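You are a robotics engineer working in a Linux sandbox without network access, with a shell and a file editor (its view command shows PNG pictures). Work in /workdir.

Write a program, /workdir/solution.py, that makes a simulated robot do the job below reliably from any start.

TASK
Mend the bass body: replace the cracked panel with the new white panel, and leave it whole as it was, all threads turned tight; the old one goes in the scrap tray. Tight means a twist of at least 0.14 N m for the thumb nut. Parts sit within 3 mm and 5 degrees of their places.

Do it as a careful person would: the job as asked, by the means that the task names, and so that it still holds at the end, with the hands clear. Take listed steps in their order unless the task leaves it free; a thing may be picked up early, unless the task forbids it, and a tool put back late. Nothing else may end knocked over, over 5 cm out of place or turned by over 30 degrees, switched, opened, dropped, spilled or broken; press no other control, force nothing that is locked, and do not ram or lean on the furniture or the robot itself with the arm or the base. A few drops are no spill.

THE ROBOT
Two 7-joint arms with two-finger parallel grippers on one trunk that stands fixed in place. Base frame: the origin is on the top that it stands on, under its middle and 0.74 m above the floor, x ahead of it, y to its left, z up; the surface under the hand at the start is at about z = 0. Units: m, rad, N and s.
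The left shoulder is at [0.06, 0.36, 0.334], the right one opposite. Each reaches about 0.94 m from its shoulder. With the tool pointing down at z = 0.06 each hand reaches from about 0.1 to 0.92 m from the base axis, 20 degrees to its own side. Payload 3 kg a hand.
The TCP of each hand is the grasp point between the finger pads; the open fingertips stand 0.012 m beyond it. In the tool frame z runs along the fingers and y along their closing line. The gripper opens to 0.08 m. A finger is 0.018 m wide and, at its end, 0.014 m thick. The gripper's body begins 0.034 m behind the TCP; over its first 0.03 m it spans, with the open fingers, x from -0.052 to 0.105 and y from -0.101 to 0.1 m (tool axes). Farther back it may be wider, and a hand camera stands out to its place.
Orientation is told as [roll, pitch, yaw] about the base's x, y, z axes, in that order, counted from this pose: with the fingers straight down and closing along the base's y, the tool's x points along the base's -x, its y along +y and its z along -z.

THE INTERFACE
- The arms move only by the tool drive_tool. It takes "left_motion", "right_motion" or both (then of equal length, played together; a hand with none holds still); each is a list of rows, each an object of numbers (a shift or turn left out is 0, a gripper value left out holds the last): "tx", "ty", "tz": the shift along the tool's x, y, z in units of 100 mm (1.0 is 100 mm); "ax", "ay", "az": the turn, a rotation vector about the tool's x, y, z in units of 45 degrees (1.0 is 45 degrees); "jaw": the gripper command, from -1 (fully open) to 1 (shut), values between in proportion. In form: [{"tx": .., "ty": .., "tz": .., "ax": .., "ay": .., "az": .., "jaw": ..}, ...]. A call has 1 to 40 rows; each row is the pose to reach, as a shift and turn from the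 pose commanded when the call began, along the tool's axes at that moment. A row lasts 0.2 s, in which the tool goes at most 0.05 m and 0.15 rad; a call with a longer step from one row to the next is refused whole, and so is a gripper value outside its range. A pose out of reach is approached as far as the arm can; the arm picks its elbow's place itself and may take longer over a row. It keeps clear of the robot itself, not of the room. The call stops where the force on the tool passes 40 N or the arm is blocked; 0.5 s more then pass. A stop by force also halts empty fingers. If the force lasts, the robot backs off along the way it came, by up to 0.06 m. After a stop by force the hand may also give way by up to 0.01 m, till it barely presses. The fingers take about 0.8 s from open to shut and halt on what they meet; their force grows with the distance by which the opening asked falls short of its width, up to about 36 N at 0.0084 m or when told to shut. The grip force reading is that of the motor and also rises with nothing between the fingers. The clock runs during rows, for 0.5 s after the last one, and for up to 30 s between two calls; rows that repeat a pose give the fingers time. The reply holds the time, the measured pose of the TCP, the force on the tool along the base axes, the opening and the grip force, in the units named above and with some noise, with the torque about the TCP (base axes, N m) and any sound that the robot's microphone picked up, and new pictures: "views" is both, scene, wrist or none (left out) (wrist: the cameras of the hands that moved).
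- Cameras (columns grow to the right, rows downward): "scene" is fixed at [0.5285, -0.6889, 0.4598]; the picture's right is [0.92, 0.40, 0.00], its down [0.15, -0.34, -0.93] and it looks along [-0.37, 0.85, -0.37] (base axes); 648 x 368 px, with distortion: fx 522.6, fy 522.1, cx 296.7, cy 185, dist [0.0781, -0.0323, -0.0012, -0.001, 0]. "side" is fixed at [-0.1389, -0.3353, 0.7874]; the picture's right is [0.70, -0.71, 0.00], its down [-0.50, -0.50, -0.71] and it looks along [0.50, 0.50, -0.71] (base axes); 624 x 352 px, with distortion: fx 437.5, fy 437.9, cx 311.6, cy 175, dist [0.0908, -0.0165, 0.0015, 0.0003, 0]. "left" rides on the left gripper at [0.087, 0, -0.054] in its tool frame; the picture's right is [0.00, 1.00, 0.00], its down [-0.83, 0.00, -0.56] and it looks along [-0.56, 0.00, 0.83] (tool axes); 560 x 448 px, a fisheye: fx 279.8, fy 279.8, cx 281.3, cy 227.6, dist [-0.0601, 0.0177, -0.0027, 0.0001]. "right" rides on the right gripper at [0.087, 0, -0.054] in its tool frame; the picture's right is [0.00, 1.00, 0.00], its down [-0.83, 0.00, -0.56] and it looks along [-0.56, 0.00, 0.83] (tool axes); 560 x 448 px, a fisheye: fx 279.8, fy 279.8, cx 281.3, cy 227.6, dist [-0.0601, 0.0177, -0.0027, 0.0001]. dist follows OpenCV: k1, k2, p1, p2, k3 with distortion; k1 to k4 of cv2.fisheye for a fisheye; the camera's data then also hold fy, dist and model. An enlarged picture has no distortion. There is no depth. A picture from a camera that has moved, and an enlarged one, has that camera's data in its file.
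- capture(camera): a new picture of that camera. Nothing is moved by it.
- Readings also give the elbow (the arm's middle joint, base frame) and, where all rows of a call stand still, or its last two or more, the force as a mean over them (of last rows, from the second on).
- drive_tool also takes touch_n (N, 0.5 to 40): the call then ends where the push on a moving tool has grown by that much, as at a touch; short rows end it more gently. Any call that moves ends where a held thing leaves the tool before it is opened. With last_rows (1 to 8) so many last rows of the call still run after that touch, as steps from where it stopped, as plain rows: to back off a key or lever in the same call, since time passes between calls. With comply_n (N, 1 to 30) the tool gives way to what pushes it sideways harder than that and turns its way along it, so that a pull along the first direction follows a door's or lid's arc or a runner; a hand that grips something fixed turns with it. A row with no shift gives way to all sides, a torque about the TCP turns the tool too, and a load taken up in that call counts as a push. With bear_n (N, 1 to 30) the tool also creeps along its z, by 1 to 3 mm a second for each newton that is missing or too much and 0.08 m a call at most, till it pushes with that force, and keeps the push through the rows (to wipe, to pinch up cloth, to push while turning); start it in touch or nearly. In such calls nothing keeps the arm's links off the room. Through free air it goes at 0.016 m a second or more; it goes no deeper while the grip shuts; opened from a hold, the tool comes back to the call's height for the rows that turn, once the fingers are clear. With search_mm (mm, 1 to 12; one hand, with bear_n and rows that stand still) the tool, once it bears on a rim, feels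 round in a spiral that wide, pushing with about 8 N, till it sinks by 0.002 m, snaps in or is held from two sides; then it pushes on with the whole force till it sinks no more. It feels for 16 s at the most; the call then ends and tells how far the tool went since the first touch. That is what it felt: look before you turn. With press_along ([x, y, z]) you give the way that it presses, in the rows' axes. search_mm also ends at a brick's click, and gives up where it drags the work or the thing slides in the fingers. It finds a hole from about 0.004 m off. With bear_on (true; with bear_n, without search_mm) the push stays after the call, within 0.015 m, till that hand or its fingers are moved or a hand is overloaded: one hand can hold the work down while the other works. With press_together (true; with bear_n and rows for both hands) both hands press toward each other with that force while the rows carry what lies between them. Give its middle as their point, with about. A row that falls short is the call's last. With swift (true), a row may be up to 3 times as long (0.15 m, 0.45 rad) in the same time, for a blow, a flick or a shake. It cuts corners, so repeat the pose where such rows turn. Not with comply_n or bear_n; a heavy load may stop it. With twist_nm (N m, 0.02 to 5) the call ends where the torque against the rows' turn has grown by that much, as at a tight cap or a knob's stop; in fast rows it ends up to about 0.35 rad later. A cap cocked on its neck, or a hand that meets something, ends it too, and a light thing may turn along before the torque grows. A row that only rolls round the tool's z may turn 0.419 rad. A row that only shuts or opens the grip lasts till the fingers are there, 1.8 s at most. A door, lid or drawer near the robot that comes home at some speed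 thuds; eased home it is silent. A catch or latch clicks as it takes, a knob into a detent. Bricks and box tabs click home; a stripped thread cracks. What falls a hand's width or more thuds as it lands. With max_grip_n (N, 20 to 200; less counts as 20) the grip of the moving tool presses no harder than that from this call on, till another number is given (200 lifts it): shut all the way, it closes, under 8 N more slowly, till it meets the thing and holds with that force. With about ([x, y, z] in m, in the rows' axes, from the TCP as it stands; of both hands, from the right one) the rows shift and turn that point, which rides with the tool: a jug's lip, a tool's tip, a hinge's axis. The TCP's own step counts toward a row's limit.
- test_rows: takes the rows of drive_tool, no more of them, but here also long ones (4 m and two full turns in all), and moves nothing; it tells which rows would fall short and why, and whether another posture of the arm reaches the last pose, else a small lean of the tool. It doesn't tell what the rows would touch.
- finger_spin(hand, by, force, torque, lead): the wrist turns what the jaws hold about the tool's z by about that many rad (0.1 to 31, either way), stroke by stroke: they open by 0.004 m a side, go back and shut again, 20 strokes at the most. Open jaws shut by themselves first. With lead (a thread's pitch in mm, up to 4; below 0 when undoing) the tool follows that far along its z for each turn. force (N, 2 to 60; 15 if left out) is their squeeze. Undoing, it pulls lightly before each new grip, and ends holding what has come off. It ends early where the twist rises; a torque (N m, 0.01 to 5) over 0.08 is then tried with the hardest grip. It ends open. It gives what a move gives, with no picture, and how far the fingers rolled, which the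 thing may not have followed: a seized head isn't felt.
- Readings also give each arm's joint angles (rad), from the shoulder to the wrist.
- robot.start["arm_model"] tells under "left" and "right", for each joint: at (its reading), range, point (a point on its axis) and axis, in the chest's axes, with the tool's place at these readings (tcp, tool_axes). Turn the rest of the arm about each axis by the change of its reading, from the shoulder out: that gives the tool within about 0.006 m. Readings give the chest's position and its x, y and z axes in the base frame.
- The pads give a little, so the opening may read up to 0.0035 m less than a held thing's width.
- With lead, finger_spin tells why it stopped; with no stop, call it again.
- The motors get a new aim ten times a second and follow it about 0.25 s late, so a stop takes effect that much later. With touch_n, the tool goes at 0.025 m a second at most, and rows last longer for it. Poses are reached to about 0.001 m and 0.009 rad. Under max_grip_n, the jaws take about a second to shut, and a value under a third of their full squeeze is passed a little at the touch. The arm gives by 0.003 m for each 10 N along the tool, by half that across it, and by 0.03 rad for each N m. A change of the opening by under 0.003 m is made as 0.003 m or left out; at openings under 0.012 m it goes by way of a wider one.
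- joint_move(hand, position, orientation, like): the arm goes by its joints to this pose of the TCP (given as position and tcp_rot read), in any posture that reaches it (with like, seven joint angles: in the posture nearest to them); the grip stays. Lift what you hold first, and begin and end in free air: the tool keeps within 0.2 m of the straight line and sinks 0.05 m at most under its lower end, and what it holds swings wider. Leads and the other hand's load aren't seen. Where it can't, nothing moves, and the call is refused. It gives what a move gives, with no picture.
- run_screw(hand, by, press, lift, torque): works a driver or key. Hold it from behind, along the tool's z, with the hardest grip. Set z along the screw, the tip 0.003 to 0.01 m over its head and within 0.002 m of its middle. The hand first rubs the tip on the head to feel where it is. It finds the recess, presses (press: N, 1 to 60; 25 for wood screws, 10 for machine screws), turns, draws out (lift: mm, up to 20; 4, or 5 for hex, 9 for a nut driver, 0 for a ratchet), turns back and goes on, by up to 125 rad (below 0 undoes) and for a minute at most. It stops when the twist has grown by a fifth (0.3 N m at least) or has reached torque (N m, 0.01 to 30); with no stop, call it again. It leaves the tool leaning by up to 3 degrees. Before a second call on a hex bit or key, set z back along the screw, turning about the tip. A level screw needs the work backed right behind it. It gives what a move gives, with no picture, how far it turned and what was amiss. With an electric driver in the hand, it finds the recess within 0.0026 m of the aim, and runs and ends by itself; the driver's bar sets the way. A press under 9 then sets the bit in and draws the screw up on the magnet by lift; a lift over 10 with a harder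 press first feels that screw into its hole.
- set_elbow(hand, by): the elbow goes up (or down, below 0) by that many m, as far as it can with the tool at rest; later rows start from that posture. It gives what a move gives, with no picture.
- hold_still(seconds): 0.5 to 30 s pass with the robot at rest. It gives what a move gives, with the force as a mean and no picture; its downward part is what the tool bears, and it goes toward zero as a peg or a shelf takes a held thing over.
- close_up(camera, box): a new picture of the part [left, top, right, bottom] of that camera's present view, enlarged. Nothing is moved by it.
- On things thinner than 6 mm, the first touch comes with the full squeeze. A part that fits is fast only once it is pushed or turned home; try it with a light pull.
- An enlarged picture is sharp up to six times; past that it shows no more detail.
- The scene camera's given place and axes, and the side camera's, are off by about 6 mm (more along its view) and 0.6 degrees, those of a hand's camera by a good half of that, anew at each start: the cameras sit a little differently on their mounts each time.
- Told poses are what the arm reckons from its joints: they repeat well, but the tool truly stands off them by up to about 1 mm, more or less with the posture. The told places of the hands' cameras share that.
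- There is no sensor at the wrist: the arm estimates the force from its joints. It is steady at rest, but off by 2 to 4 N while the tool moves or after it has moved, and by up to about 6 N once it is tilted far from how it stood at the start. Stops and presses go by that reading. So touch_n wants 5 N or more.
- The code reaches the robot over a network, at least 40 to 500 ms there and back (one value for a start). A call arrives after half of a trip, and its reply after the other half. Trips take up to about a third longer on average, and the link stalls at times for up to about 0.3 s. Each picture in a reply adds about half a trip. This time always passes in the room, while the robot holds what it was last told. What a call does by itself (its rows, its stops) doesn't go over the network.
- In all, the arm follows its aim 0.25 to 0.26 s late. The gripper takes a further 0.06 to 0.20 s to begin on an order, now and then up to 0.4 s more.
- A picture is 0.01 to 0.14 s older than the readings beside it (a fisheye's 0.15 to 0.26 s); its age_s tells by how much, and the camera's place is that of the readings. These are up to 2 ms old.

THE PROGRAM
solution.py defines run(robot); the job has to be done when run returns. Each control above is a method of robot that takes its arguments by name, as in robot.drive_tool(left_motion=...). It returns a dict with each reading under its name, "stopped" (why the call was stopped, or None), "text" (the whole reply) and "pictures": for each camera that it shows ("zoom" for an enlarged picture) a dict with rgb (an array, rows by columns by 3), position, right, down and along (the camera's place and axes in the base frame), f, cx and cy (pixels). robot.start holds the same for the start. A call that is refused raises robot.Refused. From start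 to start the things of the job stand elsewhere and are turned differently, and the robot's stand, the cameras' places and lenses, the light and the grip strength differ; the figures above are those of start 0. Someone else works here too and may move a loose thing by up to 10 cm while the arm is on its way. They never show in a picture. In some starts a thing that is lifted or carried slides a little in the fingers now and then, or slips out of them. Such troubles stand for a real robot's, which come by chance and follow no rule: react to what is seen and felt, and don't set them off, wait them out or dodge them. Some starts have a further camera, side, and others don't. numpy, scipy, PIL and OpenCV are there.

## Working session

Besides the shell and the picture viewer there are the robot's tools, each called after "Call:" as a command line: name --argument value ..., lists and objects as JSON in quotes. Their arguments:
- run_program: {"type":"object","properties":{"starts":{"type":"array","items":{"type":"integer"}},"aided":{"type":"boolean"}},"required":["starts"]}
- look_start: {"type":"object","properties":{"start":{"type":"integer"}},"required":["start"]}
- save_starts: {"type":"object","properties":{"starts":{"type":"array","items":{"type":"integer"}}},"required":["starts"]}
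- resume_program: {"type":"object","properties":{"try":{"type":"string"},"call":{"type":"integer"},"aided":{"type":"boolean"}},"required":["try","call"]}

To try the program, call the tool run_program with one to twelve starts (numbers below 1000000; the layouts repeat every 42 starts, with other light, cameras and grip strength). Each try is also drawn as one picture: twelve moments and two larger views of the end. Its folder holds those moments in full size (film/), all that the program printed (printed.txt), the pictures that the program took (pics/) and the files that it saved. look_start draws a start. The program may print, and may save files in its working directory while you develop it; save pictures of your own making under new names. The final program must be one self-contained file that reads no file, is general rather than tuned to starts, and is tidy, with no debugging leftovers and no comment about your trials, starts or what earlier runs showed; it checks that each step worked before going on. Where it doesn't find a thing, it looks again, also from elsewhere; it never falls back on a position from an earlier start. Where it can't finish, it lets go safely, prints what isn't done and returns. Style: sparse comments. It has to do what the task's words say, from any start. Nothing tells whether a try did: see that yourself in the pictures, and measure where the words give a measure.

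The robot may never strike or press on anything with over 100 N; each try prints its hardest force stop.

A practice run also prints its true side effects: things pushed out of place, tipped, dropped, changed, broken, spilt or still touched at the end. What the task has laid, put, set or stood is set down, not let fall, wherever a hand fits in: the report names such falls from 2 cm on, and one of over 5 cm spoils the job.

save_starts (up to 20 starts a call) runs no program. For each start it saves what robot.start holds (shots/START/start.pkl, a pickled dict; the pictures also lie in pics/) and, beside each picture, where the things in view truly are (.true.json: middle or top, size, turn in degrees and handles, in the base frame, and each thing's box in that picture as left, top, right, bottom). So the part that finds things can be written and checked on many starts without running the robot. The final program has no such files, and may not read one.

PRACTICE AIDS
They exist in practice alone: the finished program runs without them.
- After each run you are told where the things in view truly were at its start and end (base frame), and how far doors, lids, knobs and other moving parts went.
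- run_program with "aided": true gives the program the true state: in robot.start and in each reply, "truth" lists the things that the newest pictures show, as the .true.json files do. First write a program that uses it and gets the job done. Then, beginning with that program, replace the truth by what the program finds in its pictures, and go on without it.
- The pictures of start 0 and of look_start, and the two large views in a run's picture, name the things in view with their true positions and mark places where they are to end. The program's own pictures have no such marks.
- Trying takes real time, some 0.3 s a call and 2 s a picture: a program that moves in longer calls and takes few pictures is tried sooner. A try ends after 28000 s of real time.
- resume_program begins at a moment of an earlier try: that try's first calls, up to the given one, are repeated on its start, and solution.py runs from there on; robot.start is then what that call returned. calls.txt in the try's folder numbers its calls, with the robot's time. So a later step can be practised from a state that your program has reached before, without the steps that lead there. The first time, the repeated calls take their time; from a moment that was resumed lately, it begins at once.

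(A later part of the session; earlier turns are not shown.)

```bash
cd /workdir && cat build.sh && wc -l src/*.py && cat src/job.py
```

```text
#!/bin/bash
cd /workdir
if [ "$1" = final ]; then cat src/hand.py src/view.py src/job.py | grep -v '#DEV' > solution.py
else cat src/hand.py src/dev.py src/view.py src/job.py $1 > solution.py; fi
python3 -m py_compile solution.py && python3 -m pyflakes solution.py 2>/dev/null
true
  128 src/aid1.py
   86 src/aid2.py
   45 src/dev.py
  207 src/hand.py
  705 src/job.py
    4 src/sab.py
   18 src/t1.py
   20 src/t2.py
   24 src/t3.py
   18 src/t4.py
   17 src/t5.py
   17 src/t6.py
   27 src/t7.py
   13 src/t8.py
   54 src/t9.py
  314 src/view.py
 1697 total


LEFT_SHOULDER = (0.06, 0.36)
BODY_TOP = 0.044
PANEL_MIDDLE = BODY_TOP + 0.004
TRAY_FLOOR = 0.004
GRIP = 0.014  # of the TCP over the foot of what it takes: the fingertips stay 2 mm clear
CARRY = 0.083 + GRIP  # over the posts and knobs
LOOK = 0.12
PITCH = 0.00125
LEAD = PITCH / (2 * math.pi)
STROKE = 4.0
THREAD = 39.5  # rad from the seat till a nut is free
TIGHT = 0.22
NUT_FREE = 0.060  # foot of a nut that rests on its stud
NUT_JAWS = 0.031
PANEL_WIDTH = 0.042
PANEL_JAWS = 0.049
ALL_WAYS = np.radians([0, 90, -45, 45, -15, 75, -60, 30, 15, -75, 60, -30])
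TRIES = 8


class Part:
    """A thing to be moved; way leads over the body to the spot where it waits.

    place is None while it sits on its posts; dropped tells that it may lie anyhow, fell that it left the fingers,
    inverted that it was felt to be upside down.
    """

    def __init__(self, shape, post=0, seat=BODY_TOP, way=()):
        self.shape, self.post, self.seat, self.way = shape, post, seat, way
        self.width = 2 * shape.half[1] - 0.001
        self.jaws = self.width + 0.013
        self.place, self.dropped, self.fell, self.inverted = None, False, False, False
        self.name, self.misses = shape.name + (f' {post}' if post else ''), 0


def over(place, yaw, z):
    """The pose that puts the hand's camera straight above a place."""
    return pose(at(place, z) + spin(yaw) @ [0.087, 0, 0], yaw)


def on_body(panel, along, inward):
    """A point of the body's top, in mm from the panel's middle."""
    return panel.point(along / 1000, -inward / 1000, -0.004)


def calibrate(hand, panel, poses):
    """Learn how the hand's camera sits from looks at the panel from several sides."""
    views = [hand.look(p) for p in poses if hand.reaches([p])]
    if len(views) >= 3:
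        (panel,), mount = fit(views, [panel], LEVEL, (24, 16, 12, 8, 5, 3, 2), np.zeros(6))
        seen('calibrate', panel); log('MOUNT', mount * 1000, len(views))  #DEV
        if panel.sure > 0.6:
            hand.mount = mount
            return panel, views
    raise Trouble(f'the {hand.side} camera could not be checked on the panel')


def convinces(views, thing):
    if thing.shape.round and np.mean([view.colour_match(thing) for view in views]) < 0.16:
        return False
    return thing.sure > (0.5 if thing.shape.round else 0.6) and thing.foot > -0.006


def hunt(hand, shape, near, yaw, limits, taken=()):
    """Look for a thing about a place, ever farther off, from pairs of stands whose middle keeps within limits."""
    floors, count = ((0,), 1) if shape is TRAY else ((BODY_TOP + 0.004, 0), 8) if shape.round else ((0.004, 0.03, 0.06), 2)
    for dx, dy, z in ((0, 0, 0.17 if shape.round else 0.27), (0, 0, 0.3), (0, 0.12, 0.27), (0, -0.12, 0.27), (-0.1, 0, 0.27),
                      (0.1, 0, 0.27), (0, 0.24, 0.31), (0, -0.24, 0.31)):
        middle = near + [dx, dy, 0]
        x, y = np.clip(middle[:2], *limits)
        stands = [pose([x + side, y, z] + spin(yaw) @ [0.02, 0, 0], yaw) for side in (-0.035, 0.035)]
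        if not hand.reaches([hand.upright(z)] + stands):
            continue
        hand.move(hand.upright(max(z, hand.aim[2])))
        views = [hand.look(stand) for stand in stands]
        guesses = [guess for floor in floors for view in views[:1 + shape.round]
                   for guess in search(view, shape, middle, (z * 0.8, z * 0.7), floor + shape.half[2], count)
                   if not any(view.in_line(guess.place, place) for place in taken)]
        found = []
        for guess in sorted(guesses, key=lambda thing: 2 * gap(thing.place, near) * shape.round - thing.sure)[:12]:
            thing = in_any_attitude(views, guess)
            seen('cand', thing)  #DEV
            if convinces(views, thing) and not any(views[0].in_line(thing.place, place) for place in taken):
                found.append(thing)
                if thing.sure > 0.8:
                    break
        if found:
            return max(found, key=lambda thing: thing.sure)
    raise Trouble(f'the {shape.name} was not found')


class Controls:
    """The left hand's work: switch tip, knobs and thumb nuts."""

    def __init__(self, hand):
        self.hand, self.panel = hand, None
        self.parts = [Part(TIP, 0, 0.057, [(-50, 38), (42, 40), (85, 172)]),
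                      Part(KNOB, 1, 0.062, [(42, 40), (42, 125)]),
                      Part(KNOB, 2, 0.062, [(78, 125)]),
                      Part(KNOB, 3, 0.062, [(114, 125)]),
                      Part(NUT, 1, 0.052, [(42, 40), (42, 75)]),
                      Part(NUT, 2, 0.052, [(78, 75)]),
                      Part(NUT, 3, 0.052, [(114, 75)])]

    @property
    def yaw(self):
        return nearest(self.panel.yaw, -QUARTER, math.pi)

    def post(self, part):
        return self.panel.point(POSTS[part.post], 0, 0)

    def seated(self, part):
        return at(self.post(part), part.seat + part.shape.half[2])

    def where(self, part):
        return self.seated(part) if part.place is None else part.place

    def above(self, place, z):
        return pose(at(place, z), self.yaw)

    def find_panel(self, shape):
        self.hand.move(self.hand.upright(max(self.hand.aim[2], 0.25)))
        for middle in ([0.30, -0.08], [0.32, -0.22], [0.40, -0.05], [0.32, 0.05]):
            view = self.hand.look(pose(at(middle, 0.30), -QUARTER))
            guesses = search(view, shape, middle, (0.25, 0.25), PANEL_MIDDLE, 3)
            panel = best_fit([view], guesses, LEVEL) if guesses else None
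            seen('find_panel', panel)  #DEV
            if panel and panel.sure > 0.5:
                return Thing(shape, panel.place, spin(nearest(panel.yaw, self.panel.yaw if self.panel else QUARTER, math.pi)))
        raise Trouble(f'the {shape.name} was not found on the body')

    def survey(self):
        self.panel = self.find_panel(OLD_PANEL)
        yaws = self.yaw + np.array([QUARTER, 0, -QUARTER, -2.6])
        self.panel, views = calibrate(self.hand, self.panel, [pose(at(self.panel.place, 0.15), y) for y in yaws])
        ends = fit(views, [Thing(TIP, self.panel.point(u, 0, 0.019)) for u in (POSTS[0], POSTS[-1])], UPRIGHT)
        if ends[1].sure > ends[0].sure:
            self.panel.axes = spin(self.panel.yaw + math.pi)
        self.hand.move(self.above(self.panel.place, 0.15))

    def watch_post(self, part):
        """Look at a post from close by, and follow the body if it has shifted."""
        for _ in range(2):
            stand = self.above(self.post(part) + spin(self.yaw) @ [0.04, 0, 0], LOOK)
            view = self.hand.look(stand, opening=part.jaws)
            panel = best_fit([view], [self.panel], LEVEL * [1, 1, 0, 0, 0, 0.2])
            seen('watch', panel)  #DEV
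            if panel.sure > 0.6 and gap(panel.place, self.panel.place) < 0.004:
                self.panel = panel
                return view
            self.panel = self.find_panel(self.panel.shape)
            self.panel = best_fit([self.hand.look(self.above(self.panel.place, 0.15))], [self.panel], LEVEL)
        raise Trouble('the panel is not seen well on the body')

    def sits(self, part, thing):
        return gap(thing.place, self.post(part)) < 0.003 and math.sin(thing.tilt) < 0.3

    def on_post(self, part):
        """The part as seen on its post from two sides, or None."""
        views = [self.watch_post(part), self.hand.look(self.above(self.post(part) - spin(self.yaw) @ [0.012, 0, 0], LOOK))]
        thing = best_fit(views, [Thing(part.shape, self.seated(part) + UP * z) for z in (0, 0.004, 0.008)], LOOSE)
        seen('on post', thing)  #DEV
        return thing if thing.sure > 0.55 and self.sits(part, thing) else None

    def sight(self, part):
        """The part as it is now seen, on its post or elsewhere."""
        if part.dropped or part.place is None:
            thing = self.on_post(part)
            if thing:
                return thing
            part.place, part.dropped = self.where(part), True
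        else:
            self.watch_post(part)
        return self.find(part)

    def find(self, part):
        """Where a loose part is, and how it stands or lies."""
        hand = self.hand
        if not part.dropped:
            guess = Thing(part.shape, at(part.place, BODY_TOP + part.shape.half[2]))
            views = [hand.look(over(guess.place, self.yaw, LOOK), opening=part.jaws), hand.look(self.above(guess.place, LOOK))]
            thing = best_fit(views, [guess], LOOSE)
            seen('standing', thing)  #DEV
            part.dropped = thing.sure < 0.6 or abs(thing.foot - BODY_TOP) > 0.003
        if part.dropped:
            thing, views = self.track_down(part)
            part.place = thing.place
        if part.shape is KNOB and thing.tilt < 0.15 and views[0].sees_bore(thing):
            return best_fit(views, [thing.flipped()], LOOSE)
        if part.shape is NUT:  # alike either way up; a half-turned one has its top to the right
            top = thing.axes[:, 2]
            return thing.flipped() if (top[1] > 0 if thing.lies else (top[2] < 0) != part.inverted) else thing
        return thing

    def track_down(self, part):
        """Hunt for a part that has strayed, and make sure of it from close by."""
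        hand, taken = self.hand, [self.where(p) for p in self.parts if p is not part]
        for _ in range(3):
            thing = hunt(hand, part.shape, part.place, self.yaw, ((0.235, -0.22), (self.panel.place[0] + 0.205, 0.6)), taken)
            taken.append(thing.place)
            x, y, _ = thing.place - self.panel.place
            if x > (0.24 if y < 0.12 else 0.14):
                continue  # too near the wall or the leaflet
            z = max(thing.foot + 0.07, 0.11)
            stands = [self.above(thing.place + spin(self.yaw) @ shift, z)
                      for shift in ([0.087, 0, 0], [0.05, math.copysign(0.045, 0.06 - x), 0], [0, 0, 0])]
            stands = [stand for stand in stands if hand.reaches([stand])]
            if stands:
                hand.move(pose(at(stands[0], hand.aim[2]), self.yaw), opening=part.jaws)
                views = [hand.look(stand) for stand in stands]
                thing = in_any_attitude(views, thing)
                seen('found', thing)  #DEV
                if convinces(views, thing):
                    return thing, views
        raise Trouble(f'the {part.name} was not found')

    def room(self, part, place, yaw):
        """How far the fingers would stay from the posts, the panel and the other parts while they grip at a place."""
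        rounds = [(self.where(p), p.shape.half[0]) for p in self.parts if p is not part]
        rounds += [(self.panel.point(u, 0, 0), HOLE) for u in POSTS]
        if place[2] < PANEL_MIDDLE + 0.0055:
            rounds += [(self.panel.point(u, 0, 0), PANEL_WIDTH / 2) for u in np.linspace(-0.08, 0.08, 17)]
        x, y, _ = np.abs((np.array([middle for middle, _ in rounds]) - place) @ spin(yaw)).T
        outside = np.maximum([x - 0.009, np.maximum(part.width / 2 - y, y - part.jaws / 2 - 0.014)], 0)
        return np.min(np.hypot(*outside) - [radius for _, radius in rounds])

    def take(self, part, thing, yaws, slack=0.003):
        """Grip a part, trying the roomiest of these yaws; tells whether the fingers got down."""
        hand = self.hand
        foot = BODY_TOP if abs(thing.foot - BODY_TOP) < 0.003 else thing.foot
        yaws = sorted(yaws, key=lambda yaw: -min(self.room(part, thing.place, yaw), 0.003))[:4]
        for yaw in np.roll(yaws, -part.misses):
            part.misses += 1
            high = pose(at(thing.place, max(foot + GRIP + 0.02, CARRY)), yaw)
            endwise = abs(spin(yaw)[:, 1] @ thing.axes[:, 2]) > 0.8
            hand.move(high, opening=part.jaws)
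            if hand.grip(pose(at(thing.place, foot + GRIP), yaw), 2 * part.shape.half[2] if endwise else part.width, slack):
                part.misses = 0
                return True
            hand.move(high)
        return False

    def take_on_post(self, part, thing):
        if not self.take(part, thing, [self.yaw]):
            raise Trouble(f'the fingers have no room at the {part.name}')

    def pick_up(self, part, thing):
        """Lift a loose part upright; tells how far its middle is from the TCP."""
        hand = self.hand
        for _ in range(5):
            if thing.tilt < 0.15 and self.take(part, thing, self.yaw + ALL_WAYS):
                offset = (thing.place - hand.pose[:3]) @ axes_of(hand.aim)[:, 0]
                hand.move(hand.upright(CARRY), hand.upright(CARRY, self.yaw), step=0.015)
                return offset * axes_of(hand.aim)[:, 0]
            self.set_upright(part, thing)
            thing = self.find(part)
        raise Trouble(f'the {part.name} does not stand')

    def set_upright(self, part, thing):
        """Move a part to a clear place; if it lies or is upside down, grip it anew from a slant and turn it up."""
        hand, top = self.hand, thing.axes[:, 2]
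        heading = math.atan2(top[1], top[0]) if math.sin(thing.tilt) > 0.15 else self.yaw
        yaws = heading + (np.array([0, 0.3, -0.3, QUARTER]) if thing.lies else ALL_WAYS)
        slack = max(thing.place[2] - thing.foot - 0.001, 0.003)  # the fingertips must get down to its middle
        if not self.take(part, thing, [nearest(yaw, -QUARTER, math.pi) for yaw in yaws], slack):
            raise Trouble(f'the fingers have no room at the {part.name}')
        ahead = axes_of(hand.aim)[:, 0] @ top
        bench, high = on_body(self.panel, -90, 178), CARRY + 0.012
        slants = [(-QUARTER, 0.56), (QUARTER, 0.85)]  # the camera leaves less room on its side
        (yaw, lean), (last_yaw, last_lean) = slants[::-1] if thing.lies and ahead < 0 else slants
        hand.move(hand.upright(high), pose(at(bench, high), hand.aim[3]), pose(at(bench, high), yaw), step=0.015)
        self.touch_down(pose(at(bench, BODY_TOP + GRIP), yaw))
        if abs(ahead) > 0.5 if thing.lies else top[2] < 0:
            hand.open(part.width + 0.005)
            hand.move(pose(at(bench + [0, 0.005, 0], BODY_TOP + 0.016), yaw, (-lean, 0)), rest=1)
            hand.shut(part.width)
            hand.move(raised(hand.aim, 0.015), hand.upright(CARRY), hand.upright(CARRY, last_yaw), step=0.015)
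            self.touch_down(pose(at(bench, BODY_TOP + GRIP), last_yaw, (-last_lean, 0)))
        hand.open(part.jaws)
        part.place, part.dropped, part.inverted = bench, True, False
        hand.move(raised(hand.aim, 0.04), hand.upright(LOOK + 0.02), hand.upright(LOOK + 0.02, self.yaw))
< truncated lines 308-437 >
...007:
            hand.probe(8)
        log('THREAD', part.name, hand.pose[2])  #DEV
        if hand.pose[2] > rest + 0.007:
            raise Trouble(f'the {part.name} does not go onto its post')
        part.inverted = hand.pose[2] < rest - 0.004  # the thread catches only one way up
        if part.inverted:
            raise Trouble(f'the {part.name} is upside down')
        part.place = None

    def press(self, part):
        hand, home = self.hand, part.seat + GRIP
        hand.move(hand.upright(home - 0.02), step=0.002, touch=22)
        log('THREAD', part.name, hand.pose[2], hand.heard('snap'))  #DEV
        if not hand.heard('snap'):
            hand.probe(28)
            log('THREAD', 'probe', hand.pose[2], hand.heard('snap'))  #DEV
        if hand.heard('snap') or hand.pose[2] < home + 0.005:
            part.place = None
        if not hand.heard('snap') and hand.pose[2] > home + 0.001:
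            raise Trouble(f'the {part.name} does not snap home')

    def recover(self, part=None):
        """After a trouble: leave the hand empty and clear of the work."""
        hand = self.hand
        if hand.load and part.place is not None:
            self.stand(part)
        hand.open(max(hand.opening + 0.004, part.jaws if part else 0))
        if hand.aim[2] < 0.2:
            hand.move(raised(hand.aim, 0.02), hand.upright(max(hand.aim[2] + 0.02, LOOK)))
        if part:
            hand.move(hand.upright(hand.aim[2], self.yaw))

    def back_off(self):
        """Rise, and keep from the wall behind the table."""
        aim = self.hand.aim
        self.hand.move(self.hand.upright(0.36), pose([min(aim[0], 0.42), aim[1], 0.36], aim[3]))

    def make_room(self):
        self.hand.move(self.hand.upright(0.2), pose([0.42, 0.30, 0.38], 0), pose([0.36, 0.60, 0.42], 0))

    def stand_clear(self):
        self.hand.move(self.hand.upright(0.2))

    def come_back(self):
        self.panel.shape = NEW_PANEL
        self.hand.move(pose([0.42, 0.30, 0.38], 0), self.above(self.panel.place, 0.25))


class Panels:
    """The right hand's work: the two panels. posts is the pose that a panel has on the body."""

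    def __init__(self, hand, controls):
        self.hand, self.controls = hand, controls
        self.old, self.new = Part(OLD_PANEL), Part(NEW_PANEL)
        self.posts = self.tray = self.held = self.taken_at = None

    def survey(self):
        rough = self.controls.panel
        near, panel = rough.place + [0.045, 0.045, 0], Thing(OLD_PANEL, rough.place, spin(nearest(rough.yaw, QUARTER, math.pi)))
        self.hand.move(pose(at(near, 0.25), 0))
        poses = [pose(at(near, 0.16), panel.yaw + a) for a in (-QUARTER, 0, QUARTER)]
        self.posts, _ = calibrate(self.hand, panel, poses + [over(panel.place, panel.yaw, 0.15)])
        self.new.place = self.posts.point(0.29, 0.03, 0)
        self.tray = self.find(TRAY, self.posts.point(0.32, -0.1, 0))

    def find(self, shape, near):
        if self.hand.aim[0] < 0.3:
            self.hand.move(self.hand.upright(0.135), pose([0.3, self.hand.aim[1], 0.135], self.hand.aim[3]))
        thing = hunt(self.hand, shape, near, QUARTER, ((0.335, -0.6), (self.posts.place[0] + 0.165, 0.6)))
        if thing.axes[1, 0] < 0:
            thing.axes = thing.axes @ spin(math.pi)
        seen('found', thing)  #DEV
        return thing

    def in_tray(self):
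        return Thing(OLD_PANEL, at(self.tray.place, TRAY_FLOOR + 0.004), self.tray.axes, POSTS)

    def bench(self):
        """A clear place on the body where a panel can be laid and gripped anew."""
        return Thing(NEW_PANEL, on_body(self.controls.panel, -40, 190) + UP * 0.004, self.posts.axes, POSTS)

    def holding(self, panel, along):
        """The tool's pose on a panel, so far along it from its middle; it follows a sideways tilt only part way."""
        roll = math.atan2(panel.axes[2, 1], panel.axes[2, 2])
        axes = panel.axes @ turn([np.clip(roll, -0.35, 0.35) - roll, 0, 0])
        return pose_of(panel.point(along, 0, 0) + axes[:, 2] * (GRIP - 0.004), axes @ DOWN, QUARTER)

    def placing(self, goal):
        """The tool's pose that brings the held panel to a goal."""
        axes = goal.axes @ self.held.axes.T
        return pose_of(goal.place - axes @ self.held.place, axes, QUARTER)

    def approach(self, grip):
        """The way down to a grip, which keeps the wrist off the other shoulder."""
        return [pose([max(grip[0], 0.3), grip[1], 0.135], grip[3]), pose(at(grip, 0.135), grip[3], grip[4:])]

    def can_hold(self, along, *panels):
        grips = [self.holding(panel, along) for panel in panels]
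        margins = [pose(at(p, z) + [-0.002, side, 0], p[3], p[4:])
                   for p in grips for side in (0.005, -0.005) for z in (0.135, p[2] - 0.004, 0.135)]
        return self.hand.reaches(self.approach(grips[0]) + margins)

    def take(self, part, panel, goal, play):
        """Look closely at a panel and lift it, if possible with a hold that also serves the goal (tells whether so)."""
        hand, blocked = self.hand, []
        for _ in range(4):
            holds = sorted(np.arange(-0.072, 0.073, 0.012), key=lambda a: abs(a) - 3 * min([abs(a - b) for b in blocked] or [0]))
            holds = [a for a in holds if all(abs(a - b) > 0.02 for b in blocked)]
            along, serves = next(((a, len(ends) > 1) for ends in ([panel, goal], [panel]) for a in holds
                                  if self.can_hold(a, *ends)), (None, False))
            if along is None:
                break
            hand.move(self.approach(self.holding(panel, along))[0], opening=PANEL_JAWS)
            views = []
            for height, side in ((0.11, 0.04 * part.dropped), (0.045, 0)):
                grip = self.holding(panel, along)
                views.append(hand.look(grip + [side, 0, min(height, 0.16 - grip[2]), 0, 0, 0]))
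                before, panel = panel, best_fit(views, [panel], play, WIDE)
                seen('take', panel)  #DEV
                if panel.sure < 0.55 or gap(panel.place, before.place) > 0.012:
                    part.place, part.dropped = before.place, True
                    raise Trouble(f'the {part.name} is not where it was')
            if self.taken_at is None:
                self.posts = panel
            part.place, self.taken_at = panel.place, self.holding(panel, along)
            self.held = Thing(part.shape, [along, 0, GRIP - 0.004], DOWN, POSTS)
            if hand.grip(self.taken_at, PANEL_WIDTH):
                hand.move(raised(hand.aim, 0.012), hand.upright(max(CARRY, hand.aim[2] + 0.035)), step=0.006)
                return serves
            blocked.append(along)
            hand.move(raised(hand.aim, 0.02), self.approach(hand.aim)[1])
        raise Trouble(f'the {part.name} cannot be gripped where it lies')

    def watch_held(self, to, via=()):
        """Go to a pose and measure there how the panel sits in the tool."""
        view = self.hand.look(*via, to, step=0.025)
        now = self.hand.pose
        axes = axes_of(now)
        guess = Thing(self.held.shape, now[:3] + axes @ self.held.place, axes @ self.held.axes, POSTS)
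        best = best_fit([view], [guess], IN_HAND, WIDE)
        if best.sure < 0.8:
            best = best_fit([view], [guess.shifted(np.array([u, 0, 0, 0, pitch, 0])) for u in (0, -0.008, 0.008, -0.016, 0.016)
                                     for pitch in (0, -0.15, 0.15)], IN_HAND, WIDE)
        seen('held', best)  #DEV
        if best.sure < 0.5:
            raise Trouble(f'the {best.shape.name} is not seen well in the hand')
        self.held = Thing(best.shape, axes.T @ (best.place - now[:3]), axes.T @ best.axes, POSTS)
        return view

    def lay(self, part, goal):
        """Set the held panel down at a goal; tells whether it is seen to lie there."""
        hand, down = self.hand, self.placing(goal)
        hand.move(pose(at(down, hand.aim[2]), down[3], down[4:]), raised(down, 0.035), step=0.025)
        if not hand.move(raised(down, -0.01), step=0.003, touch=6) or hand.pose[2] > down[2] + 0.014:
            raise Trouble(f'the {part.name} found no rest')
        hand.open(PANEL_JAWS)
        panel = best_fit([hand.look(raised(hand.aim, 0.1))], [Thing(part.shape, goal.place, goal.axes, POSTS)], TILTED, WIDE)
        seen('laid', panel)  #DEV
        part.place, part.dropped = goal.place, True
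        return panel.sure > 0.5 and gap(panel.place, goal.place) < 0.015 and abs(panel.place[2] - goal.place[2]) < 0.005

    def may_stay(self, part, panel, goal, margins):
        """Whether a panel lies at its goal; one that fell there is first set down anew."""
        fell, part.fell = part.fell, False
        return not fell and np.all(np.abs((panel.place - goal.place) @ goal.axes) < margins)

    def scrap(self, part):
        if self.taken_at is None:
            if part.dropped:
                panel = self.find(part.shape, part.place)
                self.posts = Thing(part.shape, at(panel.place, PANEL_MIDDLE), spin(panel.yaw))
            self.take(part, self.posts, self.in_tray(), LEVEL)
        else:
            panel = self.find(part.shape, part.place)
            if gap(panel.place, self.tray.place) > 0.2:
                self.tray = self.find(TRAY, self.tray.place)
            if self.may_stay(part, panel, self.in_tray(), (0.03, 0.03, 0.006)):
                return
            if not self.take(part, panel, self.in_tray(), FREE):
                raise Trouble(f'the {part.name} needs another hold')
        past_body = self.placing(self.posts.shifted(np.array([0.235, -0.015, 0, 0, 0, 0])))
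        hover = raised(self.placing(self.in_tray()), 0.042)
        turning = past_body if gap(self.taken_at, self.posts.place) < 0.08 else hover
        view = self.watch_held(hover, via=[pose(at(turning, self.hand.aim[2]), turning[3])])
        tray = best_fit([view], [self.tray], LEVEL * [0, 1, 0, 0, 0, 1], WIDE)  # only its long sides show
        seen('tray', tray)  #DEV
        if tray.sure < 0.25 or gap(tray.place, self.tray.place) > 0.008:
            raise Trouble('the scrap tray is not where it was')
        if not self.lay(part, self.in_tray()):
            raise Trouble(f'the {part.name} does not lie in the tray')

    def mount(self, part):
        hand, panel = self.hand, self.find(part.shape, part.place)
        if panel.tilt < 0.03 and self.may_stay(part, panel, self.posts, (0.003, 0.003, 0.004)):
            return
        if not self.take(part, panel, self.posts, FREE if part.dropped else TILTED):
            raise Trouble(f'the {part.name} needs another hold')
        hover = CARRY - GRIP - BODY_TOP
        for shift in ((0, 0), (0, 0), (0.001, 0), (-0.001, 0), (0, 0.001), (0, -0.001), (0.003, 0), (-0.003, 0)):
            self.watch_held(raised(self.placing(self.posts), hover))
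            down = self.placing(self.posts.shifted(np.array([*shift, 0, 0, 0, 0])))
            hand.settle(raised(down, hover - 0.004))
            hand.move(raised(down, -0.006), step=0.002, touch=7)
            log('INSERT', shift, hand.pose[2] - down[2])  #DEV
            if hand.pose[2] < down[2] + 0.004:
                break
            hand.move(raised(down, hover), step=0.01)
        else:
            raise Trouble(f'the {part.name} does not go over the posts')
        hand.open(PANEL_JAWS + 0.004)
        part.place, part.dropped = self.posts.place, True
        views = [hand.look(raised(hand.aim, 0.045)), hand.look(raised(hand.aim, 0.06))]
        panel = best_fit(views, [Thing(part.shape, self.posts.place, self.posts.axes)], TILTED)
        seen('mounted', panel)  #DEV
        if panel.sure < 0.6 or np.linalg.norm(panel.place - self.posts.place) > 0.003:
            raise Trouble(f'the {part.name} does not lie on the body')

    def recover(self, part=None):
        """After a trouble: leave the hand empty and clear of the work."""
        hand = self.hand
        if hand.load and np.linalg.norm(hand.aim[:3] - self.taken_at[:3]) > 0.008:
            hand.move(pose(at(hand.aim, max(hand.aim[2], CARRY)), hand.aim[3], hand.aim[4:]), step=0.01)
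            self.lay(part, self.bench())
        hand.open(max(hand.opening + 0.004, PANEL_JAWS))
        hand.move(raised(hand.aim, 0.01), hand.upright(max(hand.aim[2], 0.135)))
        if part and part.place is not None:
            part.dropped = True

    def make_room(self):
        self.hand.move(self.hand.upright(0.36), pose([0.45, -0.48, 0.36], 0))
        self.hand.call('set_elbow', hand=self.hand.side, by=0.2)  # out of the other arm's way


def attempt(worker, step, *part):
    """Do a step, and after a trouble clear up and try again from what is then seen."""
    trouble = None
    for _ in range(TRIES):
        try:
            if trouble:
                print(f'Trying again, as {trouble}.')
                worker.recover(*part)
            if isinstance(trouble, Wound):
                worker.hand.unwind()
            return step(*part)
        except Trouble as new_trouble:
            trouble = new_trouble
            log('TROUBLE', step.__name__, trouble)  #DEV
            if isinstance(trouble, Slipped):
                part[0].place, part[0].dropped, part[0].fell = worker.hand.aim[:3], True, True
    raise trouble


def withdraw(hand):
    """Set down whatever is held, let go and rise."""
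    try:
        if hand.load:
            hand.move(pose(at(hand.aim, 0.012), hand.aim[3], hand.aim[4:]), step=0.004, touch=6)
    except Trouble:
        pass
    try:
        hand.open(min(hand.opening + 0.008, 0.08))
        hand.move(hand.upright(max(hand.aim[2], 0.135)))
    except Trouble as trouble:
        print('The hand is not clear:', trouble)


def plan(robot):
    controls = Controls(Hand(robot, 'left'))
    panels = Panels(Hand(robot, 'right'), controls)
    return [('', controls, controls.back_off), ('', panels, panels.make_room), ('find the body', controls, controls.survey),
            *[(f'take off the {p.name}', controls, controls.take_off, p) for p in controls.parts],
            ('', controls, controls.make_room), ('find the scrap tray', panels, panels.survey),
            ('scrap the cracked panel', panels, panels.scrap, panels.old),
            ('fit the white panel', panels, panels.mount, panels.new),
            ('', panels, panels.make_room), ('', controls, controls.come_back),
            *[(f'put on the {p.name}', controls, controls.put_on, p) for p in reversed(controls.parts)],
            ('', controls, controls.stand_clear)]


def run(robot):
    steps = plan(robot)
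    while steps:
        _, worker, *step = steps[0]
        try:
            attempt(worker, *step)
        except Exception as trouble:
            withdraw(worker.hand)
            print(f'Stopped, as {trouble}. Not done:', '; '.join(words for words, *_ in steps if words) or 'raise the hand')
            return
        steps.pop(0)
        _SAB['n'] = 0  #DEV
    print('Done.')
```

```bash
cd /workdir && cat src/hand.py && cat src/dev.py && cat src/t9.py
```

```text
"""Mend the bass body: swap the cracked control panel for the white one.

The left hand takes off the switch tip, knobs and thumb nuts, stands them on the body and puts them back;
the right hand moves the two panels. Things are found by fitting their outlines in the hand cameras' pictures.
"""
import math

import cv2
import numpy as np
from scipy.spatial.transform import Rotation as Rot

DOWN = np.diag([-1.0, 1.0, -1.0])
UP = np.array([0.0, 0.0, 1.0])
QUARTER = math.pi / 2


class Trouble(Exception):
    """A step did not work."""


class Slipped(Trouble):
    """The held thing has left the fingers."""


class Wound(Trouble):
    """A joint of the arm has come to its end."""


def turn(vector):
    return Rot.from_rotvec(vector).as_matrix()


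def spin(angle):
    return turn([0, 0, angle])


def nearest(angle, to, period=2 * math.pi):
    return angle + period * round((to - angle) / period)


def at(p, z):
    return np.array([p[0], p[1], z])


def gap(a, b):
    return math.hypot(a[0] - b[0], a[1] - b[1])


def pose(place, yaw, lean=(0, 0)):
    """A pose of the tool: its place, its yaw (not wrapped) and its lean about the base's x and y."""
    return np.array([*place, yaw, *lean], float)


def axes_of(p):
    return turn([p[4], p[5], 0]) @ spin(p[3]) @ DOWN


def pose_of(place, axes, near):
    m = axes @ DOWN
    yaw = nearest(math.atan2(m[1, 0] - m[0, 1], m[0, 0] + m[1, 1]), near)
    return pose(place, yaw, Rot.from_matrix(m @ spin(-yaw)).as_rotvec()[:2])


def raised(p, height):
    return p + [0, 0, height, 0, 0, 0]


def row(start, end):
    axes = axes_of(start)
    shift = axes.T @ (end[:3] - start[:3]) * 10
    twist = Rot.from_matrix(axes.T @ axes_of(end)).as_rotvec() / (math.pi / 4)
    return dict(zip(('tx', 'ty', 'tz', 'ax', 'ay', 'az'), map(float, (*shift, *twist))))


def jaw(opening):
    return {'jaw': float(1 - opening / 0.04)}


class Hand:
    """One arm with its camera. aim is the pose last commanded, load the width of what it holds."""

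    def __init__(self, robot, side):
        self.robot, self.side, self.reply = robot, side, robot.start
        self.aim, self.load, self.mount = self.pose, None, np.zeros(6)

    def read(self, name):
        return np.array(self.reply[f'{self.side}_{name}'], float)

    @property
    def pose(self):
        q = self.read('joint angles')
        wound = (q[6] - q[0] - q[2]) * (1 if self.side == 'left' else -1)
        return pose_of(self.read('position'), Rot.from_euler('xyz', self.read('tcp_rot')).as_matrix() @ DOWN, wound)

    @property
    def opening(self):
        return float(self.read('opening'))

    def call(self, name, **args):
        try:
            self.reply = getattr(self.robot, name)(**args)
        except self.robot.Refused as refusal:
            raise Trouble(f'a move was refused: {refusal}')
        trace(self, name, args)  #DEV
        return self.reply['stopped'] or ''

    def heard(self, sound):
        return any(line.startswith('heard') and sound in line for line in self.reply['text'].splitlines())

    def drive(self, rows, end, **args):
        """Play rows that lead to the pose end; tells whether a touch, twist or search that was asked for ended them."""
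        start = self.aim
        stopped = self.call('drive_tool', **{f'{self.side}_motion': rows}, **args)
        short = 'out of reach' in self.reply['text']
        now, scale = self.pose, np.array([1, 1, 1, 0.1, 0.1, 0.1])
        now[3] = nearest(now[3], start[3] + (end[3] - start[3]) / 2)
        felt = bool(stopped) and bool(args.keys() & {'touch_n', 'twist_nm', 'search_mm'})
        if felt:
            way = (end - start) * scale
            end = start + (end - start) * ((now - start) * scale @ way) / (way @ way + 1e-12)
        if short or (stopped and 'asked' not in stopped):
            self.aim = now
        else:
            self.aim = end + (0.3 * (now - end) if np.abs((now - end) * scale).max() < 0.002 else 0)
        if self.load and (self.opening < self.load - 0.005 or 'left the tool' in stopped):
            self.load = None
            raise Slipped('a part slipped from the fingers')
        if short and 'at its end' in self.reply['text']:
            raise Wound(f'a joint of the {self.side} arm is at its end')
        if short or (stopped and not felt):
            raise Trouble(f'the {self.side} hand ' + ('cannot reach there' if short else 'met something'))
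        return felt

    def move(self, *stops, step=0.035, opening=None, rest=0, touch=None, picture=False):
        """Go straight from pose to pose; with touch (N), tells whether it touched on the way."""
        path = []
        for start, end in zip((self.aim, *stops), stops):
            way = end - start
            n = max(1, math.ceil(np.linalg.norm(way[:3]) / step), math.ceil((abs(way[3]) + math.hypot(*way[4:])) / 0.13))
            path += [start + way * i / n for i in range(1, n + 1)]
        path += path[-1:] * rest
        while path:
            count = min([40] + [max(i, 1) for i, p in enumerate(path) if abs(p[3] - self.aim[3]) > 2.9])
            part, path = path[:count], path[count:]
            rows = [{**row(self.aim, p), **({} if opening is None else jaw(opening))} for p in part]
            sabotage(self, rows, touch)  #DEV
            args = {'touch_n': touch} if touch else {'views': 'wrist'} if picture and not path else {}
            if self.drive(rows, part[-1], **args):
                return True
        return False

    def upright(self, z, yaw=None):
        """The pose straight over or under the present one, with the fingers pointing down."""
        return pose(at(self.aim, z), self.aim[3] if yaw is None else yaw)

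    def settle(self, to, **args):
        self.move(to, rest=1, **args)
        for _ in range(2):
            if gap(self.pose, to) > 0.0008:
                self.move(to, rest=2)

    def unwind(self):
        """Rise, and bring the arm into a posture like its first."""
        self.move(self.upright(max(self.aim[2], 0.32)))
        self.call('joint_move', hand=self.side, position=self.read('position').tolist(),
                  orientation=self.read('tcp_rot').tolist(), like=list(self.robot.start[f'{self.side}_joint angles']))
        self.aim = self.pose

    def look(self, *stops, **args):
        self.move(*stops, rest=2, picture=True, **args)
        return View(self.reply['pictures'][self.side], self.mount, self.opening > 0.038)

    def reaches(self, poses):
        report = self.robot.test_rows(**{f'{self.side}_motion': [row(self.aim, p) for p in poses]})
        trace_test(report)  #DEV
        return 'would fall short' not in report['text']

    def open(self, opening):
        self.load = None
        self.drive([jaw(opening)], self.aim)

    def shut(self, width):
        self.drive([jaw(0)], self.aim)
        if not -0.004 < self.opening - width < 0.002:
            raise Trouble('the grasp missed')
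        self.load = width

    def grip(self, to, width, slack=0.003):
        """Come down over a thing and shut on it; tells whether the fingers got to within slack of their depth."""
        self.settle(to - [*axes_of(to)[:, 2] * (self.aim[2] - to[2]), 0, 0, 0])
        if self.move(to, step=0.005, touch=10):
            if self.pose[2] > to[2] + slack:
                return False
            self.move(raised(self.aim, 0.001))
        self.shut(width)
        return True

    def probe(self, force):
        """Feel round for a bore, then push with this force."""
        self.drive([{}, {}], self.aim, bear_n=force, search_mm=5)

    def roll(self, angle, sink=0.0, step=0.41, before=(), after=(), **args):
        """Turn about the tool's z (above 0 clockwise) while going along it by sink."""
        n = max(1, math.ceil(abs(angle) / step))
        rows = [{'az': float(angle * i / n / (math.pi / 4)), 'tz': float(sink * 10 * i / n)} for i in range(1, n + 1)]
        rows = [*before, *rows, *({**rows[-1], **extra} for extra in after)]
        return self.drive(rows, self.aim - [0, 0, sink, angle, 0, 0], **args)


_LOG = open('log.txt', 'w')
_N = [0]
_T = {}
def log(*a):
    _LOG.write(' '.join(str(np.round(x, 4).tolist()) if isinstance(x, (np.ndarray, float, np.floating)) else str(x) for x in a) + '\n'); _LOG.flush()
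def trace_test(r):
    _N[0] += 1; log(f'  #{_N[0]} test', r['text'][:150])
def trace(h, name, args):
    r = h.reply; _N[0] += 1
    a = {k: v for k, v in args.items() if not k.endswith('motion') and k != 'hand'}
    heard = [l[:140] for l in r['text'].split('\n') if 'heard' in l or 'short' in l]
    p = h.pose; held = ''
    ts = [t for t in r.get('truth', []) if 'centre' in t]
    if ts:
        t = min(ts, key=lambda t: np.linalg.norm(np.array(t['centre']) - p[:3] + [0, 0, 0.008]))
        if h.load: held = f"HELD {t['name']} {np.round(axes_of(p).T @ (t['centre'] - p[:3]) * 1000).astype(int).tolist()} y{t['yaw']:.0f} t{t['tilt']}"
        _T['all'] = ts
    log(f"  #{_N[0]} t{r['time_s']} {h.side[0]}", p[:3], np.round(p[3:], 3), 'F', h.read('ft_force'), 'Mz', h.read('moment')[2], 'op', h.opening, h.read('finger_force'), *a.values(), str(r['stopped'] or '')[:90], heard or '', held)
def seen(tag, t):
    if t is None: return log('SEE', tag, None)
    ts = [k for k in _T.get('all', []) if k['name'] == t.shape.name]; e = ''
    if ts:
        k = min(ts, key=lambda k: np.linalg.norm(k['centre'] - t.place)); e = f"err {np.round((t.place - k['centre']) * 1000, 1).tolist()} true yaw {k['yaw']} tilt {k['tilt']}"
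    log('SEE', tag, t.shape.name, t.place, 'yaw', round(math.degrees(t.yaw), 1), 'tilt', round(math.degrees(math.acos(min(1, t.axes[2, 2])))), 'sure', round(t.sure, 2), 'sw', round(getattr(t, 'swell', 0), 2), e)
_SAB = {'left': 0, 'right': 0, 'n': 0, 'rng': np.random.default_rng()}
def sabotage(h, rows, touch):
    if not h.load or _SAB['n'] >= (2 if h.side == 'left' else 3):
        return
    hits = np.flatnonzero(_SAB['rng'].random(len(rows)) < _SAB[h.side] * (0.3 if touch else 1))
    if len(hits) == 0:
        return
    _SAB['n'] += 1
    k = hits[0]; log('SABOTAGE row', k, 'of', len(rows))
    rows = rows[:k + 1]
    h.call('drive_tool', **{h.side + '_motion': rows}, **({'touch_n': touch} if touch else {}))
    h.load = None
    h.call('drive_tool', **{h.side + '_motion': [jaw(h.opening + 0.006)]})
    h.call('hold_still', seconds=1.0)
    p = h.pose
    near = [t for t in h.reply.get('truth', []) if 'centre' in t and 'body' not in t['name'] and 'tray' not in t['name'] and gap(t['centre'], p) < 0.12]
    log('FELL', [(t['name'][:7], t['centre'], t['yaw'], t['tilt']) for t in sorted(near, key=lambda t: gap(t['centre'], p))[:2]])
    h.aim = p
    raise Slipped('a part slipped from the fingers')


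import pickle
_KEEP = []
_look = Hand.look
def _keep_look(self, *a, **k):
    v = _look(self, *a, **k)
    if len(_KEEP) < 12:
        p = dict(self.reply['pictures'][self.side]); _KEEP.append((p, v.fingers_apart, self.reply.get('truth')))
    return v
Hand.look = _keep_look

def drop_test(c, part, n, rng, step):
    h = c.hand
    try:
        c.bring(part, c.sight(part))
        low = {TIP: 0.088, KNOB: 0.09, NUT: 0.083}[part.shape]
        d = on_body(c.panel, *part.way[0]) - c.post(part); d[2] = 0
        off = d / np.linalg.norm(d) * rng.choice([0, rng.uniform(0, 0.008), rng.uniform(0.004, 0.03), rng.uniform(0.004, 0.06)]) + [*rng.normal(0, 0.001, 2), 0]
        z = rng.uniform(low, CARRY) if np.linalg.norm(off) < 0.004 else rng.uniform(0.092, CARRY)
        h.move(c.above(c.post(part) + off, z))
    except Trouble as t:
        log('SETUP FAILED', t); part.place, part.dropped = h.aim[:3], True
        c.recover(part); attempt(c, step, part); return
    h.load = None
    h.call('drive_tool', left_motion=[jaw(h.opening + 0.006)]); h.call('hold_still', seconds=1.0)
    others = [c.where(p) for p in c.parts if p is not part and p.shape is part.shape]
    near = [t for t in h.reply.get('truth', []) if t['name'] == part.shape.name and all(np.linalg.norm(t['centre'] - o) > 0.005 for o in others)]
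    t = min(near, key=lambda t: gap(t['centre'], h.aim)) if near else dict(centre=[0, 0, 0], yaw=0, tilt=-1)
    log('FELL', n, part.name, np.round((t['centre'] - c.post(part)) * 1000).tolist(), t['yaw'], t['tilt'])
    part.place, part.dropped, part.fell = h.aim[:3], True, True
    slip, t0 = part.place.copy(), h.reply['time_s']
    _KEEP.clear()
    try:
        c.recover(part); attempt(c, step, part); log('RESULT', n, 'ok', round(h.reply['time_s'] - t0))
    except Trouble as tr:
        log('RESULT', n, 'FAILED', tr); raise
    finally:
        pickle.dump(dict(looks=list(_KEEP), mount=h.mount, slip=slip, name=part.shape.name, fell=t), open(f'drop{n}.pkl', 'wb'))

def run(robot):
    steps = plan(robot); c = steps[0][1]; rng = np.random.default_rng(); n = 0
    for _, worker, *step in steps:
        try:
            if step[0] == c.put_on:
                n += 1; drop_test(c, step[1], n, rng, c.put_on)
                continue
            attempt(worker, *step)
            if step[0] == c.take_off:
                for _ in range(2 if step[1].shape is not KNOB else 1):
                    n += 1; drop_test(c, step[1], n, rng, c.take_off)
        except Trouble as t:
            print('failed', n, t); return
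    print('ok')
```

```bash
cd /workdir && sed -n 268,412p src/job.py
```

```text
            raise Trouble(f'the fingers have no room at the {part.name}')
        ahead = axes_of(hand.aim)[:, 0] @ top
        bench, high = on_body(self.panel, -90, 178), CARRY + 0.012
        slants = [(-QUARTER, 0.56), (QUARTER, 0.85)]  # the camera leaves less room on its side
        (yaw, lean), (last_yaw, last_lean) = slants[::-1] if thing.lies and ahead < 0 else slants
        hand.move(hand.upright(high), pose(at(bench, high), hand.aim[3]), pose(at(bench, high), yaw), step=0.015)
        self.touch_down(pose(at(bench, BODY_TOP + GRIP), yaw))
        if abs(ahead) > 0.5 if thing.lies else top[2] < 0:
            hand.open(part.width + 0.005)
            hand.move(pose(at(bench + [0, 0.005, 0], BODY_TOP + 0.016), yaw, (-lean, 0)), rest=1)
            hand.shut(part.width)
            hand.move(raised(hand.aim, 0.015), hand.upright(CARRY), hand.upright(CARRY, last_yaw), step=0.015)
            self.touch_down(pose(at(bench, BODY_TOP + GRIP), last_yaw, (-last_lean, 0)))
        hand.open(part.jaws)
        part.place, part.dropped, part.inverted = bench, True, False
        hand.move(raised(hand.aim, 0.04), hand.upright(LOOK + 0.02), hand.upright(LOOK + 0.02, self.yaw))

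    def touch_down(self, to):
        self.hand.move(raised(to, 0.016), step=0.02)
        if not self.hand.move(raised(to, -0.008), step=0.002, touch=5):
            raise Trouble('a part found no rest on the body')

    def stand(self, part):
        """Carry the held part to its spot on the body and set it down."""
        hand, way = self.hand, [on_body(self.panel, *point) for point in part.way]
        way = way if gap(hand.aim, self.post(part)) < 0.02 else way[-1:]
        hand.move(hand.upright(CARRY), *[self.above(point, CARRY) for point in way], step=0.02)
        self.touch_down(self.above(way[-1], BODY_TOP + GRIP))
        hand.open(part.jaws)
        guess = Thing(part.shape, way[-1] + UP * part.shape.half[2])
        thing = best_fit([hand.look(hand.upright(LOOK))], [guess], UPRIGHT)
        seen('stood', thing)  #DEV
        part.place, part.dropped = thing.place, thing.sure < 0.5
        if part.dropped:
            raise Trouble(f'the {part.name} does not stand')

    def strokes(self, part, count, way):
        """Turn a nut stroke by stroke; way 1 tightens, and ends early where the nut is felt to bind."""
        hand, post, binds = self.hand, self.post(part), 0
        x, y = post[:2] - LEFT_SHOULDER
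        start = math.atan2(y, x) - 0.8 + way * STROKE / 2  # centred in the wrist's range
        z = part.seat + GRIP + (way > 0) * STROKE * LEAD
        hand.open(NUT_JAWS)
        hand.settle(pose(at(post, z), hand.aim[3]), step=0.005)
        for _ in range(count):
            hand.roll(hand.aim[3] - start, hand.aim[2] - z, before=[jaw(NUT_JAWS)], after=[{}, {}, jaw(0)])
            if abs(hand.opening - part.width) > 0.003:
                raise Trouble(f'the fingers do not hold the {part.name}')
            binds += hand.roll(way * STROKE, way * STROKE * LEAD, **({'twist_nm': 0.3} if way > 0 else {}))
            if binds > 1:
                break

    def comes_free(self, part):
        """Turn the held nut back a little, and try to lift it."""
        hand, part.place = self.hand, None
        hand.roll(-1.5, -1.5 * LEAD)
        if not hand.move(raised(hand.aim, 0.008), step=0.002, touch=9):
            part.place = hand.aim[:3]
        return part.place is not None

    def unscrew(self, part, thing):
        hand = self.hand
        if part.dropped:
            self.take_on_post(part, thing)
            if self.comes_free(part):
                return
        else:
            hand.move(self.above(self.post(part), CARRY))
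        for count in (math.ceil(THREAD / STROKE), 1, 2, 4, 6):
            self.strokes(part, count, -1)
            hand.roll(hand.aim[3] - self.yaw + 1.5, hand.aim[2] - NUT_FREE - GRIP, before=[jaw(NUT_JAWS)], after=[{}])
            hand.shut(part.width)
            if self.comes_free(part):
                return
        raise Trouble(f'the {part.name} does not come off')

    def screw_on(self, part):
        hand = self.hand
        self.strokes(part, int(THREAD / STROKE - 0.7), 1)
        for _ in range(5):
            hand.open(NUT_JAWS)
            hand.roll(hand.aim[3] - self.yaw)
            hand.settle(self.above(self.post(part), part.seat + GRIP + 0.002), step=0.005)
            stopped = hand.call('finger_spin', hand=hand.side, by=10, force=15, torque=TIGHT, lead=PITCH * 1000)
            hand.aim = hand.pose
            if 'torque asked' in stopped:
                hand.roll(hand.aim[3] - self.yaw)
                hand.settle(self.above(self.post(part), part.seat + GRIP), step=0.005)
                hand.shut(part.width)
                hand.roll(0.9, step=0.08, after=[{}])  # a last nip; the pads slip before the thread can suffer
                return
        raise Trouble(f'the {part.name} does not get tight')

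    def pull_off(self, part, thing):
        hand, part.place = self.hand, None
        if part.shape is NUT:
            self.unscrew(part, thing)
        else:
            self.take_on_post(part, thing if part.dropped else Thing(part.shape, at(thing.place, self.seated(part)[2])))
        hand.move(hand.upright(CARRY - 0.005), step=0.005)
        if hand.read('ft_force')[2] < -12:
            part.place = None
            hand.move(hand.upright(part.seat + GRIP), step=0.005)
            raise Trouble(f'the {part.name} does not come off')
        part.place = hand.aim[:3]

    def take_off(self, part):
        thing = self.sight(part)
        if self.sits(part, thing):
            self.pull_off(part, thing)
        else:
            self.pick_up(part, thing)
        self.stand(part)

    def bring(self, part, thing):
        """Pick a loose part up and hold it just over its post."""
        hand = self.hand
        place = self.post(part) - self.pick_up(part, thing)
        way = [] if part.dropped else [on_body(self.panel, *point) for point in part.way[-2::-1]]
        hand.move(*[self.above(point, CARRY) for point in way + [place]], step=0.02)
        hand.settle(self.above(place, CARRY - 0.003))

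    def put_on(self, part):
        hand, thing = self.hand, self.sight(part)
        sits = self.sits(part, thing)
        if sits:
            self.take_on_post(part, thing)
        else:
            self.bring(part, thing)
        if part.shape is NUT:
            if not sits or self.comes_free(part):
                self.lower_nut(part)
            self.screw_on(part)
        else:
            self.press(part)
        fast = part.shape is NUT or hand.heard('snap')
        hand.open(part.jaws)
        hand.move(hand.upright(LOOK), hand.upright(LOOK, self.yaw))
        thing = self.on_post(part)
        if thing.foot > part.seat + 0.004 if thing else not fast:
            raise Trouble(f'the {part.name} is not seated')

    def lower_nut(self, part):
        hand, rest = self.hand, NUT_FREE + GRIP
        hand.move(hand.upright(rest - 0.006), step=0.002, touch=6)
```

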